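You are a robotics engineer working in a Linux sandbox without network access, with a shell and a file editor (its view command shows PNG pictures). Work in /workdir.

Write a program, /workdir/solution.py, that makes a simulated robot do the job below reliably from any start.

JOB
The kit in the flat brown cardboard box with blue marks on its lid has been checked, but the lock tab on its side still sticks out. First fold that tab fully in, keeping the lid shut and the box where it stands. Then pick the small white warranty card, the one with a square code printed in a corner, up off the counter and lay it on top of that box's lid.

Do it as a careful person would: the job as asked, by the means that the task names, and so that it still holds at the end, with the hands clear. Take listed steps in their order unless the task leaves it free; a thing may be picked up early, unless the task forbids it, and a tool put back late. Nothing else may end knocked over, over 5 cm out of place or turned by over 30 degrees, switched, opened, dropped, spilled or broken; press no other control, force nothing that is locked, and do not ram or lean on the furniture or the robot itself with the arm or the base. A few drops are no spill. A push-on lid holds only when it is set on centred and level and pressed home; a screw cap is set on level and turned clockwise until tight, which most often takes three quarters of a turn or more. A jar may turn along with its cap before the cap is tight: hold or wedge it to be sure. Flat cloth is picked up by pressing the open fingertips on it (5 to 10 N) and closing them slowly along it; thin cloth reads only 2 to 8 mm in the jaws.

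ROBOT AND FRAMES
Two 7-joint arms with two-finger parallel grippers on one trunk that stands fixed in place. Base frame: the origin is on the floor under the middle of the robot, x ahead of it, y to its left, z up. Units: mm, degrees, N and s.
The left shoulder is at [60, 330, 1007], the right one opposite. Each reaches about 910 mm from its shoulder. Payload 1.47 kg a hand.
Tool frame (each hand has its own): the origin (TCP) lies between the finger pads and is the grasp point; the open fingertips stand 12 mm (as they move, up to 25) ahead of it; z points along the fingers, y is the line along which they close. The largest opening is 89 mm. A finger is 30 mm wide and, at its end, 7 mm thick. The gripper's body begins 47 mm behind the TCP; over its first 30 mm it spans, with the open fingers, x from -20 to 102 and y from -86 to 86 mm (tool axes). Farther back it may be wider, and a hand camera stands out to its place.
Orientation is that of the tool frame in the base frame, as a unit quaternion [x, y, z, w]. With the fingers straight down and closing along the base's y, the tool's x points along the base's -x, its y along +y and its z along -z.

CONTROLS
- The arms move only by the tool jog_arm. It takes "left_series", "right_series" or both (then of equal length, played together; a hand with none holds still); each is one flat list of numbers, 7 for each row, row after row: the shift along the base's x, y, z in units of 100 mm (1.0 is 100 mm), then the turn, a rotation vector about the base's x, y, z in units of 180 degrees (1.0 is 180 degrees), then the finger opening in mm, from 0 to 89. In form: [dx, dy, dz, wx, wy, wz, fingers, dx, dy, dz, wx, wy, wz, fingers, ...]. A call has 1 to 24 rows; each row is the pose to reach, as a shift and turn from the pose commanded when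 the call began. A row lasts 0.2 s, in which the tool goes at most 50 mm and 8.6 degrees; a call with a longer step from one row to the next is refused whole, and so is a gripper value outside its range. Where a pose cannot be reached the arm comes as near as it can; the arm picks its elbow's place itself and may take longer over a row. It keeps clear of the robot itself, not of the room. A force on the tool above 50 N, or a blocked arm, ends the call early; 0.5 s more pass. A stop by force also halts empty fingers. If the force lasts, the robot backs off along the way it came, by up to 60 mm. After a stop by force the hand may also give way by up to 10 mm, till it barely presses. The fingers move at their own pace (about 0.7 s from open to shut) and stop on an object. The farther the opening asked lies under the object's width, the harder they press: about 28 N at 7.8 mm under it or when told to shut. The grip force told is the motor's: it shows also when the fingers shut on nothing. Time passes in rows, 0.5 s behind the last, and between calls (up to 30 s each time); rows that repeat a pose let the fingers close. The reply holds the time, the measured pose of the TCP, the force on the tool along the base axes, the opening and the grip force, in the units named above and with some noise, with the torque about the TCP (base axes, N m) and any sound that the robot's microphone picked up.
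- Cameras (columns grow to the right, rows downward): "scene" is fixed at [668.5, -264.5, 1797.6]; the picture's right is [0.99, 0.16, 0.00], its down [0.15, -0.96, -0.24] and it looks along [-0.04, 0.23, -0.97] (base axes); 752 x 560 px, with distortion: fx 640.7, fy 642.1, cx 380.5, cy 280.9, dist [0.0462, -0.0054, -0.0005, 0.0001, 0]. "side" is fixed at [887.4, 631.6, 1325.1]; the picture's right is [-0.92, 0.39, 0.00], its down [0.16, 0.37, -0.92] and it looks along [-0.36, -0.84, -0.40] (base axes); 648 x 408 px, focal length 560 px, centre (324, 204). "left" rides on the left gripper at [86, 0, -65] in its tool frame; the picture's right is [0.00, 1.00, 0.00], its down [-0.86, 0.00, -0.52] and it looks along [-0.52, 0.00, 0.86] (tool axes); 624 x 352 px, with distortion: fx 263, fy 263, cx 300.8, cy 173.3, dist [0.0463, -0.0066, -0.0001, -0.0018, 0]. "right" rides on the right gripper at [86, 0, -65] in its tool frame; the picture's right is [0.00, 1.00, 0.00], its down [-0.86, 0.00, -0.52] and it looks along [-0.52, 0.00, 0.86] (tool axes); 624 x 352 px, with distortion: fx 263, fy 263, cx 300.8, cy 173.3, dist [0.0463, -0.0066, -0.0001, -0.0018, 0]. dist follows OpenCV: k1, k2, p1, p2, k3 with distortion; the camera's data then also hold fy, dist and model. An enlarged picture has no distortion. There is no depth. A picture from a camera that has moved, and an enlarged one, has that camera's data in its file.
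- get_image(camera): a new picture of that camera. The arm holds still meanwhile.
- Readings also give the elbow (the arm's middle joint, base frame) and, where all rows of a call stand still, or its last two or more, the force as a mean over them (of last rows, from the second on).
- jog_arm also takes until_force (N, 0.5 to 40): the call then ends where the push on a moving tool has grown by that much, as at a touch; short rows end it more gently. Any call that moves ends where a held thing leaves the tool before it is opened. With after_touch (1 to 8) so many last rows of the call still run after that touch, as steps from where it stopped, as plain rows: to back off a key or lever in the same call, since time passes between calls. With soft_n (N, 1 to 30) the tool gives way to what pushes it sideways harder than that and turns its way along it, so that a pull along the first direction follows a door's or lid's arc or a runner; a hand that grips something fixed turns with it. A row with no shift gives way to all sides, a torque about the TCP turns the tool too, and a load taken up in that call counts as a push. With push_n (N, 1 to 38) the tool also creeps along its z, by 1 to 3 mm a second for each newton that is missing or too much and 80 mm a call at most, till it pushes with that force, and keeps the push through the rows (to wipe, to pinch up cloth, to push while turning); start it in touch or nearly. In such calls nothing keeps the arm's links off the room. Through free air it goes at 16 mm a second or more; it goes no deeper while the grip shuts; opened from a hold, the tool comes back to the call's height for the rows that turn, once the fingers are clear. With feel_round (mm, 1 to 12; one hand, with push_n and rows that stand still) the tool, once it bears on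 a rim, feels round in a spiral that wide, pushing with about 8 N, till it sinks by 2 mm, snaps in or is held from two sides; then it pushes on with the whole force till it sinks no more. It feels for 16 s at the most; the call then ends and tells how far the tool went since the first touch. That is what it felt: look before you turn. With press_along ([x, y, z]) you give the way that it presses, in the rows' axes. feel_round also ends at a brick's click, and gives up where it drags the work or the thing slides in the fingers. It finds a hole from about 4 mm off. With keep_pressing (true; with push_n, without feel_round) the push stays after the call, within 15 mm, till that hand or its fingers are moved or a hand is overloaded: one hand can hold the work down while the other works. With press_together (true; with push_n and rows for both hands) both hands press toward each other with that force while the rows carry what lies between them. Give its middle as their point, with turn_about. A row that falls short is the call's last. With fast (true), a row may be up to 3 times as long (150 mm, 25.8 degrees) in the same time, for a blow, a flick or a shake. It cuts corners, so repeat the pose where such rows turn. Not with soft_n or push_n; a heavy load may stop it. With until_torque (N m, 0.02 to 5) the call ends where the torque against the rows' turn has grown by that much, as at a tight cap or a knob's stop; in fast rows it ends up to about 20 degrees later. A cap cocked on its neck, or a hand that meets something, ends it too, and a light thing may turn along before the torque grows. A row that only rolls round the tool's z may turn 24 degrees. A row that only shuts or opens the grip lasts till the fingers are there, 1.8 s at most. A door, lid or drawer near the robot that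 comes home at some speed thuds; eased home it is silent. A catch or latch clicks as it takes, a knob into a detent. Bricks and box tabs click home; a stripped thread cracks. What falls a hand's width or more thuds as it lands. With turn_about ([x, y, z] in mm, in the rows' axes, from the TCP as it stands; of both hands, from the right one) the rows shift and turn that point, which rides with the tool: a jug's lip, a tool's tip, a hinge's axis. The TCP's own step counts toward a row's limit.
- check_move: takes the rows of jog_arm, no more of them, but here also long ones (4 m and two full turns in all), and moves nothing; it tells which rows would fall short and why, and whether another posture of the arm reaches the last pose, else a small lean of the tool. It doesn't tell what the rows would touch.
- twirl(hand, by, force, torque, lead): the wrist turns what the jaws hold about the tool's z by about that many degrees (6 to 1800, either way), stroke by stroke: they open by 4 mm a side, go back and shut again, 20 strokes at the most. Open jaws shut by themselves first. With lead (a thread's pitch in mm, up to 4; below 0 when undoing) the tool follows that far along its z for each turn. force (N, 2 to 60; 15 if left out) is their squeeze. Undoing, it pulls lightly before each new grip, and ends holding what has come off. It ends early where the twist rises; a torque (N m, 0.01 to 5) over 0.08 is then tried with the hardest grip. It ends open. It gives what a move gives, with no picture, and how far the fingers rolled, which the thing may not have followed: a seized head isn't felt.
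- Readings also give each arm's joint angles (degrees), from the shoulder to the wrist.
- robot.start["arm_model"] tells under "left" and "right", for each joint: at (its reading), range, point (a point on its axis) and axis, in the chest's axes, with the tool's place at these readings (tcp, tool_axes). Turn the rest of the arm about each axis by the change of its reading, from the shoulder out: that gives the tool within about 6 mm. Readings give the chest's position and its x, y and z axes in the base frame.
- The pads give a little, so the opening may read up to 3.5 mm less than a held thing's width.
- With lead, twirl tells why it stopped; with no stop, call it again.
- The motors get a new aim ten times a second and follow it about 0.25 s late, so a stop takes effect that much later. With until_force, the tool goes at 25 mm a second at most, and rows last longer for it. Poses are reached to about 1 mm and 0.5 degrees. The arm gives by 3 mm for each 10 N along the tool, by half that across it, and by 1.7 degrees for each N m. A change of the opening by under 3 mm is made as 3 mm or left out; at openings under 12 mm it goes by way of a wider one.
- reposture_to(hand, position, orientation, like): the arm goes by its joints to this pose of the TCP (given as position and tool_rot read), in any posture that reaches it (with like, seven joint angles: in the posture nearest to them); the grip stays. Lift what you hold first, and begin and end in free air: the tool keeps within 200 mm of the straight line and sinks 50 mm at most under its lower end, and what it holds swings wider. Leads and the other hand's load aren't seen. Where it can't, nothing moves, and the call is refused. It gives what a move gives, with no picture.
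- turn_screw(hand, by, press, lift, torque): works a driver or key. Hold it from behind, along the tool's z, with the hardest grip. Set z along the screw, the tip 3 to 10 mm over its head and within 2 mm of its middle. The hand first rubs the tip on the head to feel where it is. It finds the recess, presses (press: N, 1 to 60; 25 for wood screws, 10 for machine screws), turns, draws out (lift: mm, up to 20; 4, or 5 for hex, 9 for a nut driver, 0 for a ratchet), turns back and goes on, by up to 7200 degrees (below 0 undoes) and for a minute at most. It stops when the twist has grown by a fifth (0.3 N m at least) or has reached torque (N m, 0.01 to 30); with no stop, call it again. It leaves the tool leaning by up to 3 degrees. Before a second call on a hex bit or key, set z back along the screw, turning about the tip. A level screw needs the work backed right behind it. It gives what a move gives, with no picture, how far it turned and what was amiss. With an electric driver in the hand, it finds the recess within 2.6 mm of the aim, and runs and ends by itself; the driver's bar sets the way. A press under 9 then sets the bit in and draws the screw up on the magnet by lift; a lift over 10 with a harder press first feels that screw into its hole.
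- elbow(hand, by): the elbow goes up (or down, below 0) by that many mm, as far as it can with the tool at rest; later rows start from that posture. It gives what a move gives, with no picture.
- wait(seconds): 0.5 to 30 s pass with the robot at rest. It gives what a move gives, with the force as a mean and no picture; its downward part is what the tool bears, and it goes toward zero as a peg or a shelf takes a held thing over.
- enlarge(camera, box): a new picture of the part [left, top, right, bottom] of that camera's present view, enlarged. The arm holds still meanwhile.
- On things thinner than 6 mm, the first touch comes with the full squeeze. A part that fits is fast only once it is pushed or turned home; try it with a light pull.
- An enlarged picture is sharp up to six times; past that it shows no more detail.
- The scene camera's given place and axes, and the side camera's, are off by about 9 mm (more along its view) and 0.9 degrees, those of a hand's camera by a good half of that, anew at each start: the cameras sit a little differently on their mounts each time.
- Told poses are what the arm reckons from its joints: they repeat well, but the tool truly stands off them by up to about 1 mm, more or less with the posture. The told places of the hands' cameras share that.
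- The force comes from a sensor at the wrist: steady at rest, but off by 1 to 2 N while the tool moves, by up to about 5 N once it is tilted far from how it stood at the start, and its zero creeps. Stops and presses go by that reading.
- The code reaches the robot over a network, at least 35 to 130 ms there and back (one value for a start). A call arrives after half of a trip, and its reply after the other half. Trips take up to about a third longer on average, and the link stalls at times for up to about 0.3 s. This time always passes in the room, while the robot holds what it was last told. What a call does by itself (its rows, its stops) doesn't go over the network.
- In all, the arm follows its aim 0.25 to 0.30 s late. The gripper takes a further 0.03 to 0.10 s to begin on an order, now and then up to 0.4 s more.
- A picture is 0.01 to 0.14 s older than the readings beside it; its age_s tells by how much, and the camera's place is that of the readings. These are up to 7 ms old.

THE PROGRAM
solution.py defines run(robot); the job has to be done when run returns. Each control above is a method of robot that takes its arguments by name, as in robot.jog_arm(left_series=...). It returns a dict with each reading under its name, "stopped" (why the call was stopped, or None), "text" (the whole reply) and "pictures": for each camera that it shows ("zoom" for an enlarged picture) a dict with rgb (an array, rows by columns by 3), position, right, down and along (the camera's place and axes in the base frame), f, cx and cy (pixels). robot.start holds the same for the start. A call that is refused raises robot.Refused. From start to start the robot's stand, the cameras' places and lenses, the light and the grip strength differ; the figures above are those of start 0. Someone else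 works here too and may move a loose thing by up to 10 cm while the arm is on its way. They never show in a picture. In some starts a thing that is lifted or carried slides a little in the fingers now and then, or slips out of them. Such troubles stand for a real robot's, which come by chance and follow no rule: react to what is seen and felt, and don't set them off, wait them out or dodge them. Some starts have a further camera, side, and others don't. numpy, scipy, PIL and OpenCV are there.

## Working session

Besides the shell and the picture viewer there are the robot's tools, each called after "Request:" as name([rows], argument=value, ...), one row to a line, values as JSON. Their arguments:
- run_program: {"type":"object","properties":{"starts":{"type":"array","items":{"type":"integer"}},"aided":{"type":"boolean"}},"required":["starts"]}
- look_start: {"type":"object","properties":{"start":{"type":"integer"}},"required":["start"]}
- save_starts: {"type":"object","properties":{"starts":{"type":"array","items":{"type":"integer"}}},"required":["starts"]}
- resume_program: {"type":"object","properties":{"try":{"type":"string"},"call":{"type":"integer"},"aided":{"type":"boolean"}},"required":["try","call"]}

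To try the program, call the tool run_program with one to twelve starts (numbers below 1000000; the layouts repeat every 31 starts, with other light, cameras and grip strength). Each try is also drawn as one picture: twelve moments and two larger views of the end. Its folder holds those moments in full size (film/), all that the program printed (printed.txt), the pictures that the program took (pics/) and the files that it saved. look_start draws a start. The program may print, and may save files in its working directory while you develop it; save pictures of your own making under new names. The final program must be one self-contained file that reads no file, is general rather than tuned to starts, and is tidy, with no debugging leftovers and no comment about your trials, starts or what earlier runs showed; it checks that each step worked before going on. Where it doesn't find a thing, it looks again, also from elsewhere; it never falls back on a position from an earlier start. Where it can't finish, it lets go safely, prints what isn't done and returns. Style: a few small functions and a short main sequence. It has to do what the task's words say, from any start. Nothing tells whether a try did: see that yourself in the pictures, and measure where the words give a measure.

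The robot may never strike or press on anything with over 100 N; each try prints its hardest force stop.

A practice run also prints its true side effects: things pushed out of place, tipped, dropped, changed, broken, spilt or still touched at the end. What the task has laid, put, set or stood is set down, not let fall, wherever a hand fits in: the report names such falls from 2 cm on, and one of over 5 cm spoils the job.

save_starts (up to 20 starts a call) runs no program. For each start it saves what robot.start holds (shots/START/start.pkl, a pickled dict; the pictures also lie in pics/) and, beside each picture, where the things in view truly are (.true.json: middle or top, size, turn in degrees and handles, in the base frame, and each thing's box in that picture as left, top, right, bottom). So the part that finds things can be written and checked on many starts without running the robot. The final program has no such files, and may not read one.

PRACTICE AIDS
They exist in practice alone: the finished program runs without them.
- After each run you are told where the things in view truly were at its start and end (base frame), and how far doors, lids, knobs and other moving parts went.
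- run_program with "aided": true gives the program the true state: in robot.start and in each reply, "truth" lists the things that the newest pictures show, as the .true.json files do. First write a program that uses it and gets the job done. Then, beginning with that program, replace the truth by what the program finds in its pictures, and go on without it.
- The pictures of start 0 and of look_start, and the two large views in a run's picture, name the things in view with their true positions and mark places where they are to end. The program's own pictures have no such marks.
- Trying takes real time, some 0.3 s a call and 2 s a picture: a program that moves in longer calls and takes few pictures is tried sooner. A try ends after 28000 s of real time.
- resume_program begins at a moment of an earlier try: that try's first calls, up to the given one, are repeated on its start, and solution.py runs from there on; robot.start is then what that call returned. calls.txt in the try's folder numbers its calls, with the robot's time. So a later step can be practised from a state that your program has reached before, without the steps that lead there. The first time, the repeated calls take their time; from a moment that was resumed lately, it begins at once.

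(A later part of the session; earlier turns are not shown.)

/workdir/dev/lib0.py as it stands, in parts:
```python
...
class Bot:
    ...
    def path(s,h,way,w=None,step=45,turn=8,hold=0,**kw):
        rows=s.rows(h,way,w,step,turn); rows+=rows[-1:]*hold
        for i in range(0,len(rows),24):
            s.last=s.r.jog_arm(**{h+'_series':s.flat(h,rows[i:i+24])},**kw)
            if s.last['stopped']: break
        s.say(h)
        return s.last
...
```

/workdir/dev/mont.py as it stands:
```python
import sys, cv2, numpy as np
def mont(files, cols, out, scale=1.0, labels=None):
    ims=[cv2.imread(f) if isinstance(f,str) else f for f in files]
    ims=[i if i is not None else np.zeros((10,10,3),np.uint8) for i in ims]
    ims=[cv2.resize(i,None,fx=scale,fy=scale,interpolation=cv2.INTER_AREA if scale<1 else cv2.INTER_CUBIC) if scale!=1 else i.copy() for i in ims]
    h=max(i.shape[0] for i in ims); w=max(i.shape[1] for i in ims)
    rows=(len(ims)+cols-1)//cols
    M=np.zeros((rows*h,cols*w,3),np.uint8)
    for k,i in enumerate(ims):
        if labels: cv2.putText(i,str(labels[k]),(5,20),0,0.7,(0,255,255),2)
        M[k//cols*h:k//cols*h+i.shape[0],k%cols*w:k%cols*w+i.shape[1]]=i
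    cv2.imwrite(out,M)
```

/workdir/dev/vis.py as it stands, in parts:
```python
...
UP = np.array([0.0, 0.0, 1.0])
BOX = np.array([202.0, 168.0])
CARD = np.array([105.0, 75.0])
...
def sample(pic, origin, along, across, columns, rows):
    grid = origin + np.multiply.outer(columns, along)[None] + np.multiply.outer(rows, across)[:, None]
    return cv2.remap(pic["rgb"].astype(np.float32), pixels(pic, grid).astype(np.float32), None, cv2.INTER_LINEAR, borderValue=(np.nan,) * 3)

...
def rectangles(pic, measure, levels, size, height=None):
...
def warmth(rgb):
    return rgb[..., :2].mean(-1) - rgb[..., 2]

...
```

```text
truly, at the end (base frame, mm): lock tab middle [669.0, 33.0, 838.0], turned to 90.0 degrees (shut 0.0, open 150.0); warranty card middle [890.0, -300.0, 800.0], its own corners [[833.0, -270.0, 800.0], [880.0, -364.0, 800.0], [947.0, -330.0, 800.0], [900.0, -236.0, 800.0]], 100% lying open; box lid middle [737.0, -48.0, 870.0], turned to -0.0 degrees (shut 0.0, open 125.0); cardboard box middle [738.0, -45.0, 839.0], turned -149.0 degrees; tuck flap middle [697.0, 25.0, 844.0], turned to 0.5 degrees (shut -17.0, open 90.0); left dust flap middle [824.0, 4.0, 859.0], turned to 0.6 degrees (shut -11.0, open 85.0); mouse pad middle [878.0, -2.0, 806.0], turned -94.0 degrees; pen cap middle [701.0, 303.0, 805.0], turned -28.0 degrees; calculator equals key middle [988.0, -186.0, 815.0], slid to -0.0 (shut 0.0, open 2.0); left catch middle [977.0, -460.0, 844.0], turned to 0.0 degrees (shut 0.0, open 110.0); ballpoint pen middle [727.0, 252.0, 804.0], turned -26.0 degrees
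truly, parts that move: lock tab turns from 0 (shut) to 150 (open) degrees: 90 at the start, 90 to 90 on the way, 90 at the end; box lid turns from 0 (shut) to 125 (open) degrees: -0 at the start, -0 to -0 on the way, -0 at the end; right dust flap turns from -11 (shut) to 85 (open) degrees: 0.6 at the start, 0.6 to 0.6 on the way, 0.6 at the end; tuck flap turns from -17 (shut) to 90 (open) degrees: 0.5 at the start, 0.5 to 0.5 on the way, 0.5 at the end; left dust flap turns from -11 (shut) to 85 (open) degrees: 0.6 at the start, 0.6 to 0.6 on the way, 0.6 at the end; mouse main button slides from 0 (shut) to 1 (open) mm: -0 at the start, -0 to -0 on the way, -0 at the end; mouse menu button slides from 0 (shut) to 1 (open) mm: -0 at the start, -0 to -0 on the way, -0 at the end; scroll wheel turns from 0 (shut) to 360 (open) degrees: -0 at the start, -0 to -0 on the way, -0 at the end
l 1.4 tip [ 430.1  250.7 1079.8] F [0.4, 0.1, 0.0] w 88.8 q [  46  -22  -27  113  -10   86 -159] wr [ 360  279 1351] []
l 5.5 tip [ 6.455e+02 -8.000e-01  1.056e+03] F [0.2, 0.0, -0.1] w 88.8 q [  4  11  27 103 -13  30  12] wr [ 452  115 1224] []
l 8.0 tip [ 419.8  249.6 1100.6] F [0.2, -0.3, 0.3] w 88.8 q [ -6 -31  14 121   6  78   6] wr [ 298  258 1354] []
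r 13.2 tip [ 720.7 -344.5  985.8] F [-0.5, 0.3, 0.0] w 88.8 q [ 0 20 -2 91  1 49 88] wr [ 557 -341 1214] []
r 15.5 tip [ 584.7 -299.5  900.3] F [-1.2, 0.9, -0.5] w 33.9 q [ 34  11 -29 157   3 -47  95] wr [ 312 -308  971] []
r 16.7 tip [ 584.6 -300.2  801.2] F [-2.3, 1.1, -0.5] w 33.9 q [ 27  60 -19 141  13 -94 111] wr [ 305 -326  778] []
r 20.7 tip [ 643.4 -300.4  800.7] F [-3.1, 0.9, -0.6] w 33.9 q [ 26  60 -21 132  11 -86 110] wr [ 364 -326  778] ['stopped in row 17 (right hand): the force on the tool changed by as mu']
r 21.7 tip [ 584.8 -299.1  800.9] F [-2.4, 1.3, -0.7] w 33.9 q [ 26  60 -19 141  13 -95 110] wr [ 305 -326  778] []

start 13: the program ran to its end; ended at 28 s after 11 calls; force stops 0; side effects: none; picture: runs/011_start13/film.png
truly, at the start (base frame, mm): lock tab middle [619.0, 33.0, 838.0], turned to 90.0 degrees (shut 0.0, open 150.0); warranty card middle [840.0, -300.0, 800.0], its own corners [[783.0, -270.0, 800.0], [830.0, -364.0, 800.0], [897.0, -330.0, 800.0], [850.0, -236.0, 800.0]], 100% lying open; box lid middle [687.0, -48.0, 870.0], turned to -0.0 degrees (shut 0.0, open 125.0); right dust flap middle [602.0, -98.0, 844.0], turned to 0.6 degrees (shut -11.0, open 85.0); tuck flap middle [647.0, 25.0, 844.0], turned to 0.5 degrees (shut -17.0, open 90.0); cardboard box middle [688.0, -45.0, 839.0], turned -149.0 degrees
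truly, at the end (base frame, mm): lock tab middle [619.0, 33.0, 838.0], turned to 90.0 degrees (shut 0.0, open 150.0); warranty card middle [840.0, -300.0, 800.0], its own corners [[783.0, -270.0, 800.0], [830.0, -364.0, 800.0], [897.0, -330.0, 800.0], [850.0, -236.0, 800.0]], 100% lying open; box lid middle [687.0, -48.0, 870.0], turned to -0.0 degrees (shut 0.0, open 125.0); right dust flap middle [602.0, -98.0, 844.0], turned to 0.6 degrees (shut -11.0, open 85.0); cardboard box middle [688.0, -45.0, 839.0], turned -149.0 degrees; tuck flap middle [647.0, 25.0, 844.0], turned to 0.5 degrees (shut -17.0, open 90.0); pen cap middle [651.0, 303.0, 805.0], turned -28.0 degrees; ballpoint pen middle [677.0, 252.0, 804.0], turned -26.0 degrees; mouse pad middle [828.0, -2.0, 806.0], turned -94.0 degrees; delivery note middle [692.0, 293.0, 800.0], its own corners [[595.0, 373.0, 800.0], [648.0, 175.0, 800.0], [789.0, 213.0, 800.0], [736.0, 411.0, 800.0]], 100% lying open; steel mug middle [664.0, 467.0, 838.0], turned -29.0 degrees; calculator equals key middle [938.0, -186.0, 815.0], slid to -0.0 (shut 0.0, open 2.0); left catch middle [927.0, -460.0, 844.0], turned to 0.0 degrees (shut 0.0, open 110.0)
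truly, parts that move: lock tab turns from 0 (shut) to 150 (open) degrees: 90 at the start, 90 to 90 on the way, 90 at the end; box lid turns from 0 (shut) to 125 (open) degrees: -0 at the start, -0 to -0 on the way, -0 at the end; right dust flap turns from -11 (shut) to 85 (open) degrees: 0.6 at the start, 0.6 to 0.6 on the way, 0.6 at the end; tuck flap turns from -17 (shut) to 90 (open) degrees: 0.5 at the start, 0.5 to 0.5 on the way, 0.5 at the end; mouse main button slides from 0 (shut) to 1 (open) mm: -0 at the start, -0 to -0 on the way, -0 at the end; mouse menu button slides from 0 (shut) to 1 (open) mm: -0 at the start, -0 to -0 on the way, -0 at the end; scroll wheel turns from 0 (shut) to 360 (open) degrees: -0 at the start, -0 to -0 on the way, -0 at the end; phone side button slides from 0 (shut) to 1 (open) mm: -0 at the start, -0 to -0 on the way, -0 at the end
l 2.2 tip [ 430.2  249.3 1079.9] F [0.2, -0.1, -0.1] w 88.7 q [  29  -20  -13  113   -4   86 -164] wr [ 357  272 1351] []
l 7.2 tip [ 5.9600e+02 -6.0000e-01  1.0569e+03] F [0.3, 0.2, -0.1] w 88.7 q [ 24   2   9 113  -8  28  11] wr [ 402  114 1225] []
l 9.6 tip [ 419.9  249.7 1100.3] F [0.0, -0.1, -0.1] w 88.7 q [ 15 -30   0 122  -2  78  15] wr [ 299  270 1353] []
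r 14.9 tip [ 720.7 -343.6  986.5] F [0.4, -0.2, 0.0] w 88.7 q [ 0 20 -2 91  2 49 88] wr [ 557 -342 1215] []
r 18.2 tip [ 535.4 -299.4  900.2] F [0.3, -0.1, -0.4] w 34.0 q [-42   7  53 166  16 -52  81] wr [ 263 -287  971] []
r 21.6 tip [ 534.6 -301.5  799.9] F [0.2, 0.0, -0.2] w 34.0 q [ 54  75 -39 151  25 -94 142] wr [ 259 -362  800] []
r 25.7 tip [ 593.7 -300.1  800.6] F [-0.6, 0.3, 0.1] w 34.0 q [ 52  74 -43 142  20 -86 139] wr [ 318 -358  799] ['stopped in row 17 (right hand): the force on the tool changed by as mu']
r 27.5 tip [ 535.5 -299.4  802.5] F [0.1, 0.0, -0.3] w 34.0 q [ 54  73 -39 151  25 -94 140] wr [ 260 -358  801] []

start 14: the program ran to its end; ended at 21 s after 11 calls; force stops 0; side effects: none; picture: runs/011_start14/film.png
truly, at the start (base frame, mm): lock tab middle [719.0, 33.0, 838.0], turned to 90.0 degrees (shut 0.0, open 150.0); warranty card middle [940.0, -300.0, 800.0], its own corners [[883.0, -270.0, 800.0], [930.0, -364.0, 800.0], [997.0, -330.0, 800.0], [950.0, -236.0, 800.0]], 100% lying open; box lid middle [787.0, -48.0, 870.0], turned to -0.0 degrees (shut 0.0, open 125.0); right dust flap middle [702.0, -98.0, 844.0], turned to 0.6 degrees (shut -11.0, open 85.0)
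truly, at the end (base frame, mm): lock tab middle [719.0, 33.0, 838.0], turned to 90.0 degrees (shut 0.0, open 150.0); warranty card middle [940.0, -300.0, 800.0], its own corners [[883.0, -270.0, 800.0], [930.0, -364.0, 800.0], [997.0, -330.0, 800.0], [950.0, -236.0, 800.0]], 100% lying open; box lid middle [787.0, -48.0, 870.0], turned to -0.0 degrees (shut 0.0, open 125.0); cardboard box middle [788.0, -45.0, 839.0], turned -149.0 degrees; tuck flap middle [747.0, 25.0, 844.0], turned to 0.5 degrees (shut -17.0, open 90.0); left dust flap middle [874.0, 4.0, 859.0], turned to 0.6 degrees (shut -11.0, open 85.0); mouse pad middle [928.0, -2.0, 806.0], turned -94.0 degrees; calculator equals key middle [1038.0, -186.0, 815.0], slid to -0.0 (shut 0.0, open 2.0); left catch middle [1027.0, -460.0, 844.0], turned to 0.0 degrees (shut 0.0, open 110.0)
truly, parts that move: lock tab turns from 0 (shut) to 150 (open) degrees: 90 at the start, 90 to 90 on the way, 90 at the end; box lid turns from 0 (shut) to 125 (open) degrees: -0 at the start, -0 to -0 on the way, -0 at the end; right dust flap turns from -11 (shut) to 85 (open) degrees: 0.6 at the start, 0.6 to 0.6 on the way, 0.6 at the end; tuck flap turns from -17 (shut) to 90 (open) degrees: 0.5 at the start, 0.5 to 0.5 on the way, 0.5 at the end; left dust flap turns from -11 (shut) to 85 (open) degrees: 0.6 at the start, 0.6 to 0.6 on the way, 0.6 at the end; mouse main button slides from 0 (shut) to 1 (open) mm: -0 at the start, -0 to -0 on the way, -0 at the end; mouse menu button slides from 0 (shut) to 1 (open) mm: -0 at the start, -0 to -0 on the way, -0 at the end; scroll wheel turns from 0 (shut) to 360 (open) degrees: -0 at the start, -0 to -0 on the way, -0 at the end
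l 1.2 tip [ 429.7  250.4 1080.1] F [0.3, -0.2, -0.2] w 88.8 q [  59  -25  -36  113  -14   88 -154] wr [ 362  284 1351] []
l 5.2 tip [ 695.2   -1.6 1056.6] F [0.2, -0.3, 0.3] w 88.8 q [ 11  19  19  92 -12  33   8] wr [ 499  110 1224] []
l 7.8 tip [ 420.1  249.9 1099.3] F [0.3, -0.3, 0.0] w 88.8 q [  2 -30   9 121   3  78  10] wr [ 299  263 1353] []
r 13.0 tip [ 720.5 -344.   986.1] F [-0.2, -0.2, -0.8] w 88.8 q [ 1 20 -3 91  3 49 87] wr [ 557 -341 1215] []
r 15.1 tip [ 634.8 -300.2  899.9] F [-0.9, -1.2, -2.5] w 34.4 q [ 35  18 -32 148  -2 -43 102] wr [ 363 -315  971] []
r 16.3 tip [ 635.1 -299.6  802.1] F [-1.3, -1.8, -2.5] w 34.4 q [ 28  60 -22 133  12 -86 112] wr [ 356 -327  779] []
r 20.4 tip [ 694.  -300.3  800.1] F [-2.3, -1.9, -2.2] w 34.4 q [ 26  62 -24 122  10 -78 111] wr [ 415 -327  777] ['stopped in row 17 (right hand): the force on the tool changed by as mu']
r 21.4 tip [ 635.  -299.6  801.1] F [-1.8, -1.6, -2.4] w 34.4 q [ 27  60 -22 133  12 -86 111] wr [ 356 -326  778] []
```

```bash
cd /workdir; cat > dev/t2.py <<'E'
import sys,os,pickle,json,time,glob; sys.path.insert(0,'dev')
from vis import *
from mont import mont
np.set_printoptions(precision=1,suppress=True)
strips=[];lab=[];cp=[]
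for f in sorted(glob.glob('runs/011_*/views.pkl')):
    d=pickle.load(open(f,'rb')); s=f.split('start')[1].split('/')[0]
    o=s+' '
    for k in('box','boxz'):
        pic=d[k]; rgb=cv2.GaussianBlur(pic['rgb'].astype(np.float32),(0,0),0.8)
        B=[p for p in rectangles(pic,warmth(rgb),range(12,100,5),BOX) if p.fit<8 and 400<p.centre[2]<1200]
        p=B[0]; o+=f"{k} {p.centre-d['C']} {p.size} yaw {np.degrees(np.arctan(p.along[1]/p.along[0])):.1f} fit {p.fit:.1f} | "
    u=p.along*np.sign(p.along[0]); n=np.cross(UP,u)
    im=sample(pic,p.centre-[0,0,15],u,n,np.arange(-125,125,.7),np.arange(60,135,.7))
    strips.append(np.nan_to_num(im)[...,::-1].astype(np.uint8)); lab.append(s)
    pic=d['cardpic']; rgb=cv2.GaussianBlur(pic['rgb'].astype(np.float32),(0,0),0.8)
    K=[p for p in rectangles(pic,rgb.min(-1),range(90,250,12),CARD) if p.fit<4 and 700<p.centre[2]<900]
    p=K[0]; o+=f"card {p.centre-d['card']['centre']} fit {p.fit:.1f} {np.degrees(np.arctan(p.along[1]/p.along[0])):.1f}"
    cp.append(pic['rgb'][...,::-1])
    print(o)
mont(strips,4,'view/a.png',1,lab); mont(cp,4,'view/b.png',0.55,lab)
E
python3 dev/t2.py
```

```text
1 box [-6.7  8.2 16.4] [207.6 163.5] yaw 29.9 fit 3.3 | boxz [-3.3  5.2  8.7] [211.  160.8] yaw 31.2 fit 3.8 | card [1.6 0.  3.1] fit 0.4 -63.8
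10 box [-4.4 -0.9  8.4] [210.3 161.4] yaw 31.0 fit 3.3 | boxz [-5.3 -0.9 11.8] [209.2 162.2] yaw 31.2 fit 3.3 | card [13.9  4.6 -4.9] fit 0.4 -63.2
11 box [0.1 3.5 5.2] [209.4 162.1] yaw 29.2 fit 4.4 | boxz [0.8 3.7 5.4] [211.2 160.7] yaw 30.7 fit 4.9 | card [12.   9.6  0. ] fit 0.4 -63.4
12 box [1.5 1.4 1.9] [210.8 161. ] yaw 31.0 fit 3.5 | boxz [ 5.2  1.8 -3.6] [208.3 162.9] yaw 31.3 fit 3.0 | card [ 0.7  5.  -7.5] fit 0.4 -64.1
13 box [-2.   1.7 -1.3] [210.2 161.4] yaw 30.5 fit 3.3 | boxz [ 1.4  1.8 -6.9] [208.2 163. ] yaw 30.4 fit 2.9 | card [ 2.4 -3.4 -7.1] fit 0.3 -64.1
14 box [-2.1  2.1  1.2] [209.6 161.9] yaw 30.2 fit 3.7 | boxz [-1.   1.9 -1.6] [210.3 161.3] yaw 31.7 fit 3.5 | card [ 2.9  8.1 -3.2] fit 0.4 -63.3Traceback (most recent call last):
  File "/workdir/dev/t2.py", line 12, in <module>
    p=B[0]; o+=f"{k} {p.centre-d['C']} {p.size} yaw {np.degrees(np.arctan(p.along[1]/p.along[0])):.1f} fit {p.fit:.1f} | "
      ~^^^
IndexError: list index out of range
```

View /workdir/view/a.png

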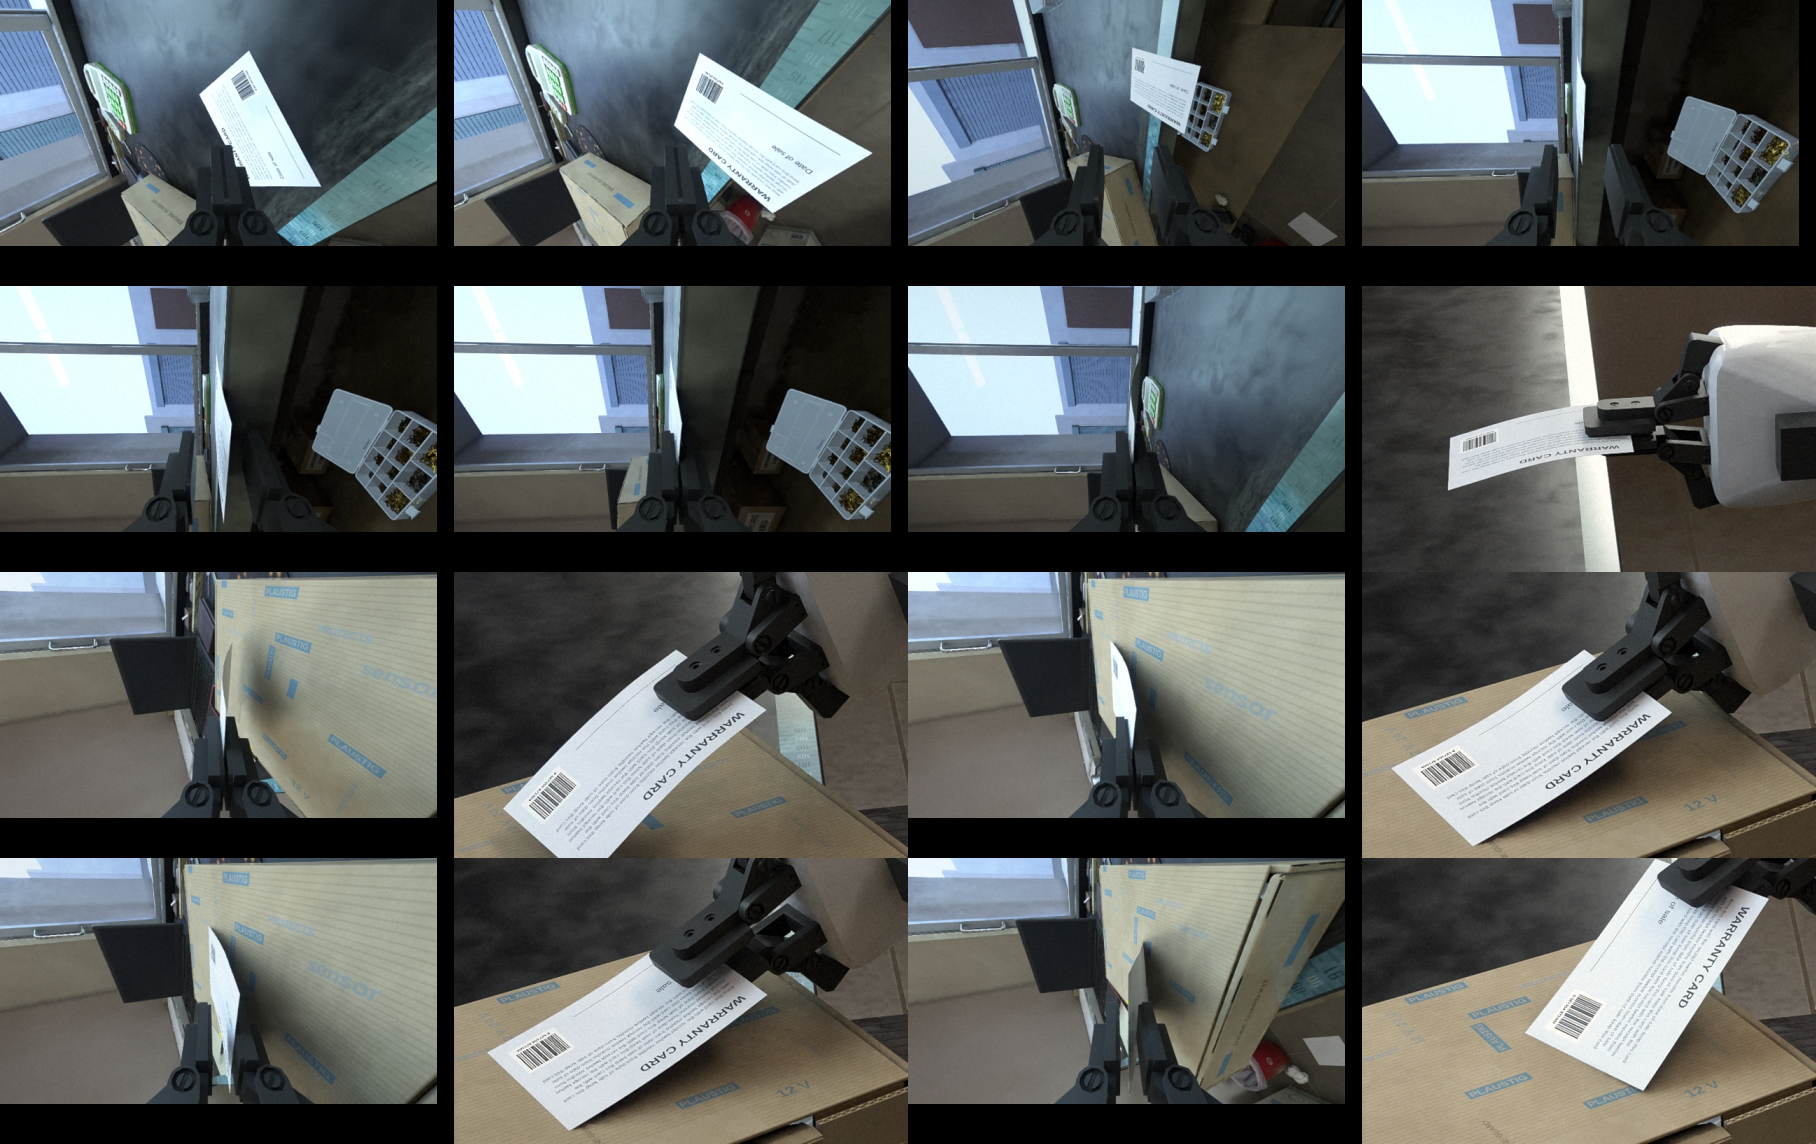

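View /workdir/view/b.png

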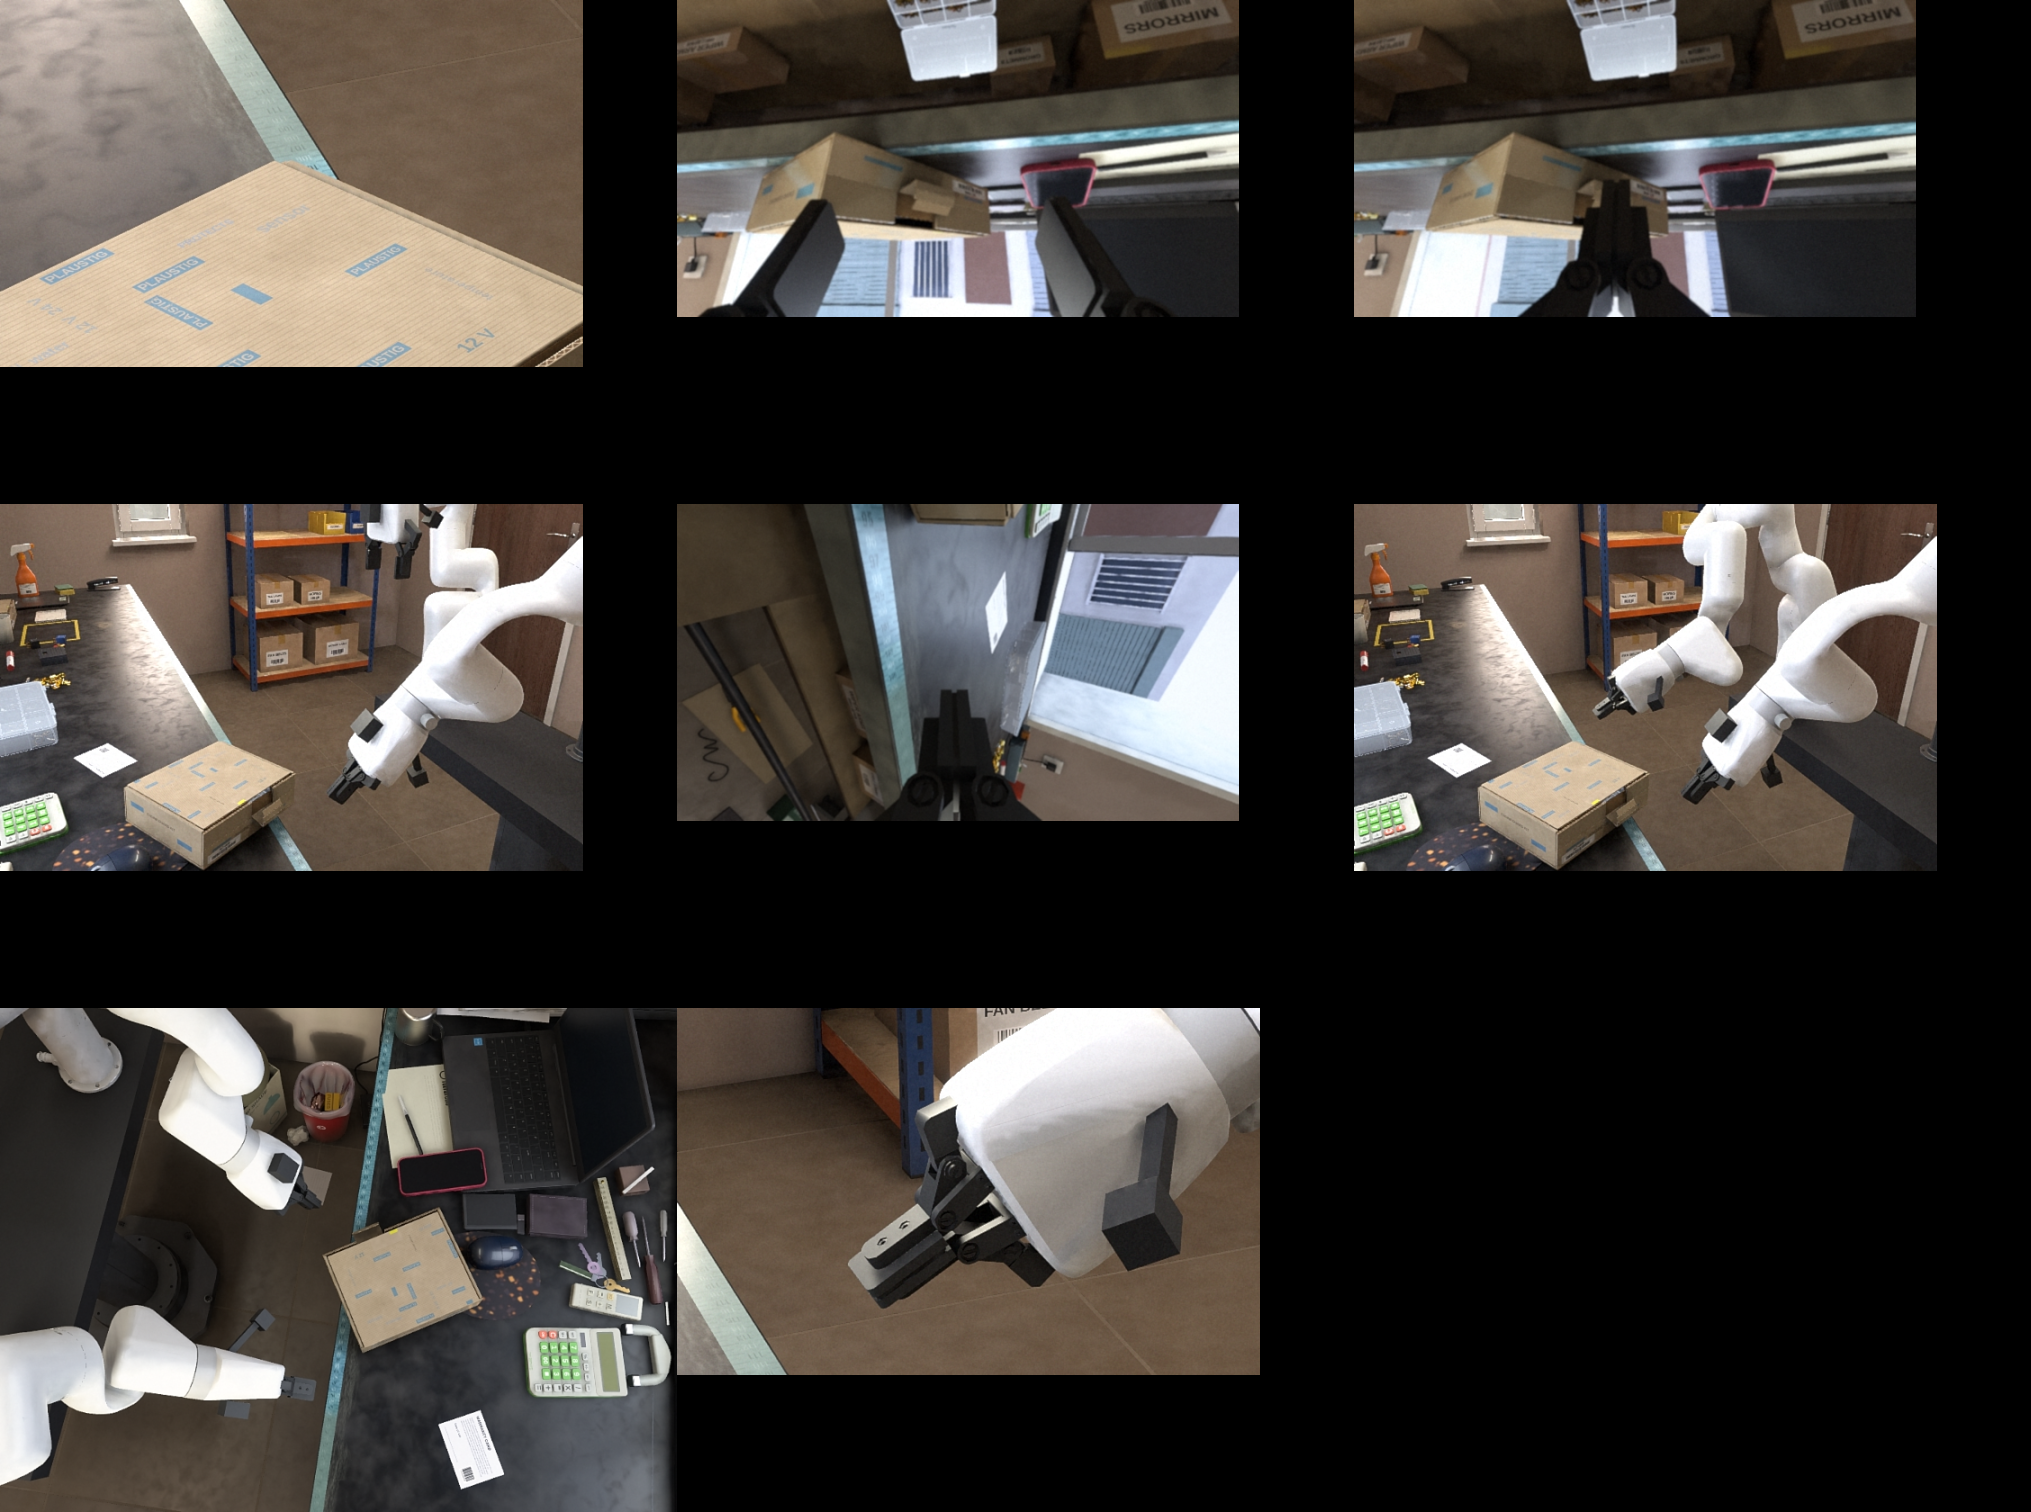

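```bash
cd /workdir; ls; ls dev runs view | head -150; cat dev/lib0.py; cat dev/vis.py
```

```text
dev
pics
runs
shots
solution.py
start0
view
dev:
e1.py
e2.py
e3.py
e4.py
e5.py
e6.py
e7.py
lib0.py
mont.py
t1.py
t2.py
vis.py

runs:
003_start0
004_start0
005_start0
006_start2
007_start2
008_start2
009_start2
010_start2
011_start1
011_start10
011_start11
011_start12
011_start13
011_start14
011_start3
011_start4
011_start5
011_start7
011_start8
011_start9

view:
a.png
b.png
m0.png
m1.png
m2.png
m3.png
m4.png
tabs.png
import numpy as np, cv2, pickle, time
from scipy.spatial.transform import Rotation as Rot
UP=np.array([0,0,1.])
def unit(v): v=np.asarray(v,float); return v/np.linalg.norm(v)
def frame(z, x_hint):
    z=unit(z); x=unit(np.asarray(x_hint,float)-z*np.dot(z,x_hint)); return np.column_stack([x,np.cross(z,x),z])
def pointing(yaw,tilt,roll=0):
    """tilt from straight down toward heading yaw; roll about own z"""
    R0=np.diag([-1.,1,-1])
    return (Rot.from_euler('z',yaw,degrees=True)*Rot.from_euler('y',-tilt,degrees=True)).as_matrix()@R0@Rot.from_euler('z',roll,degrees=True).as_matrix()
class Bot:
    def __init__(s,robot):
        s.r=robot; s.last=robot.start
        s.w={h:min(89,s.last[h+'_width']) for h in('left','right')}
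    def pose(s,h): return np.array(s.last[h+'_position'],float),Rot.from_quat(s.last[h+'_tool_rot']).as_matrix()
    def rows(s,h,way,w=None,step=45,turn=8):
        p0,R0=s.pose(h); p,R=p0,R0; out=[]
        if w is not None: s.w[h]=w
        for q,S in way:
            q=np.asarray(q,float); S=R if S is None else S
            rv=Rot.from_matrix(S@R.T).as_rotvec()
            n=max(1,int(np.ceil(max(np.linalg.norm(q-p)/step,np.degrees(np.linalg.norm(rv))/turn))))
            for i in range(1,n+1):
                out.append((p+(q-p)*i/n,Rot.from_rotvec(rv*i/n).as_matrix()@R))
            p,R=q,S
        return out
    def flat(s,h,rows):
        p0,R0=s.pose(h)
        return [float(v) for p,R in rows for v in [*(p-p0)/100,*Rot.from_matrix(R@R0.T).as_rotvec()/np.pi,s.w[h]]]
    def path(s,h,way,w=None,step=45,turn=8,hold=0,**kw):
        rows=s.rows(h,way,w,step,turn); rows+=rows[-1:]*hold
        for i in range(0,len(rows),24):
            s.last=s.r.jog_arm(**{h+'_series':s.flat(h,rows[i:i+24])},**kw)
            if s.last['stopped']: break
        s.say(h)
        return s.last
    def move(s,h,p,R=None,w=None,**kw): return s.path(h,[(p,R)],w,**kw)
    def say(s,h):
        l=s.last
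        print(h,'t',l['time_s'],'p',l[h+'_position'],'F',l[h+'_force'],'w',l[h+'_width'],'q',l[h+'_joint angles'],'stop',l['stopped'],[x for x in l['text'].split('\n') if 'sound' in x or 'short' in x])
    def check(s,h,p,R):
        return s.r.check_move(**{h+'_series':s.flat(h,[(np.asarray(p,float),R)])})
    def pic(s,c): 
        s.last={**s.last,**s.r.get_image(camera=c)}; return s.last['pictures'][c]
    def zoom(s,c,box):
        s.last={**s.last,**s.r.enlarge(camera=c,box=[int(b) for b in box])}; return s.last['pictures']['zoom']
    def zoom_at(s,c,P,half):
        cam=s.r.start['pictures'][c]; u,v=project(cam,P); H,W=cam['rgb'].shape[:2]; hv=half*H/W
        u=np.clip(u,half,W-half); v=np.clip(v,hv,H-hv)
        return s.zoom(c,[u-half,v-hv,u+half,v+hv])
def cam_axes(c): return np.array([c['right'],c['down'],c['along']],float)
def project(c,P):
    P=np.asarray(P,float); q=(P.reshape(-1,3)-c['position'])@cam_axes(c).T
    K=np.array([[c['f'],0,c['cx']],[0,c.get('fy',c['f']),c['cy']],[0,0,1]])
    uv=cv2.projectPoints(q,np.zeros(3),np.zeros(3),K,np.array(c.get('dist',np.zeros(5)),float))[0]
    return uv.reshape(P.shape[:-1]+(2,))
def truth(reply,name):
    for t in reply['truth'] if isinstance(reply['truth'],list) else reply['truth']['things']:
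        if t['name']==name: return t
TIP=24.3
def chain(model,q):
    """joint points for joint angles q"""
    T=np.eye(4); pts=[]
    for a0,a,p,ax in zip(model['at'],q,model['point'],model['axis']):
        pts.append((T@np.r_[p,1])[:3]+[0,0,1007])
        R=Rot.from_rotvec(np.radians(a-a0)*unit(ax)).as_matrix(); M=np.eye(4); M[:3,:3]=R; M[:3,3]=p-R@np.array(p); T=T@M
    return np.array(pts)
def say(s,h):
    l=s.last; pts=chain(s.r.start['arm_model'][h],l[h+'_joint angles']); p,R=s.pose(h)
    extra=[x for x in l['text'].split('\n') if not x.startswith(('left','right','chest','time_s'))]
    print(h[0],l['time_s'],'tip',(p+R[:,2]*TIP).round(1),'F',l[h+'_force'],'w',l[h+'_width'],'q',np.round(l[h+'_joint angles']).astype(int),'wr',pts[5].round().astype(int),[e[:70] for e in extra])
Bot.say=say
Bot.go=lambda s,h,tip,R,**k: s.move(h,np.array(tip,float)-R[:,2]*TIP,R,**k)
Bot.tip=lambda s,h: s.pose(h)[0]+s.pose(h)[1][:,2]*TIP
def post(s,h,tip,R,like=None):
    k={'like':like} if like else {}
    s.last=s.r.reposture_to(hand=h,position=list(map(float,np.array(tip)-R[:,2]*TIP)),orientation=list(map(float,Rot.from_matrix(R).as_quat())),**k); s.say(h)
Bot.post=post
import numpy as np, cv2
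from collections import namedtuple
UP = np.array([0.0, 0.0, 1.0])
BOX = np.array([202.0, 168.0])
CARD = np.array([105.0, 75.0])
Patch = namedtuple("Patch", "centre along across size fit")

def lens(pic):
    matrix = np.array([[pic["f"], 0, pic["cx"]], [0, pic.get("fy", pic["f"]), pic["cy"]], [0, 0, 1]])
    return matrix, np.array(pic.get("dist", np.zeros(5)), float), np.array([pic["right"], pic["down"], pic["along"]])

def rays(pic, pixels):
    matrix, dist, axes = lens(pic)
    flat = cv2.undistortPoints(np.array(pixels, float).reshape(-1, 1, 2), matrix, dist)[:, 0]
    return np.c_[flat, np.ones(len(flat))] @ axes

def pixels(pic, points):
    matrix, dist, axes = lens(pic)
    local = (np.reshape(points, (-1, 3)) - pic["position"]) @ axes.T
    flat = cv2.projectPoints(local, np.zeros(3), np.zeros(3), matrix, dist)[0]
    return flat.reshape(np.shape(points)[:-1] + (2,))

def sample(pic, origin, along, across, columns, rows):
    grid = origin + np.multiply.outer(columns, along)[None] + np.multiply.outer(rows, across)[:, None]
    return cv2.remap(pic["rgb"].astype(np.float32), pixels(pic, grid).astype(np.float32), None, cv2.INTER_LINEAR, borderValue=(np.nan,) * 3)

def fit_rectangle(pic, contour, size, height=None):
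    ray = rays(pic, contour)
    if ray[:, 2].max() > -0.2:
        return None
    points = ray[:, :2] / -ray[:, 2:] * 1000
    middle, (a, b), angle = cv2.minAreaRect(points.astype(np.float32))
    angle = np.radians(angle if a > b else angle + 90)
    axes = np.array([[np.cos(angle), np.sin(angle)], [-np.sin(angle), np.cos(angle)]])
    local = (points - middle) @ axes.T
    sides = np.c_[local, -local]
    nearest = np.argmax(sides - sides.max(0), axis=1)
    if len(set(nearest)) < 4:
        return None
    reach = np.array([np.median(sides[nearest == k, k]) for k in range(4)])
    seen = reach[:2] + reach[2:]
    if seen.min() <= 0: return None
    scale = np.sqrt(size.prod() / seen.prod()) if height is None else (pic["position"][2] - height) / 1000
    stray = np.abs((sides - reach).max(1)).mean() * scale
    centre = np.r_[middle + (reach[:2] - reach[2:]) / 2 @ axes, -1000] * scale + pic["position"]
    return Patch(centre, np.r_[axes[0], 0], np.r_[axes[1], 0], seen * scale, stray + np.abs(seen * scale - size).max() / 4)

def rectangles(pic, measure, levels, size, height=None):
    found = []
    for level in levels:
        mask = cv2.morphologyEx((measure > level).astype(np.uint8), cv2.MORPH_OPEN, np.ones((3, 3)))
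        for contour in cv2.findContours(mask, cv2.RETR_EXTERNAL, cv2.CHAIN_APPROX_NONE)[0]:
            if cv2.contourArea(contour) > 500:
                patch = fit_rectangle(pic, contour, size, height)
                if patch: found.append(patch)
    return sorted(found, key=lambda p: p.fit)

def face(pic, patch):
    half = patch.size * 0.46
    return sample(pic, patch.centre, patch.along, patch.across, np.arange(-half[0], half[0], 1.5), np.arange(-half[1], half[1], 1.5))

def warmth(rgb):
    return rgb[..., :2].mean(-1) - rgb[..., 2]

def blue_share(pic, patch):
    w = warmth(face(pic, patch))
    return np.mean(w < 0.3 * np.median(w))

def code_dark(pic, patch):
    g = face(pic, patch).mean(-1)
    d = cv2.blur(1 - g / np.median(g), (9, 9))
    y, x = np.unravel_index(np.nanargmax(np.nan_to_num(d)), d.shape)
    return d[y, x], x / d.shape[1], y / d.shape[0]
```

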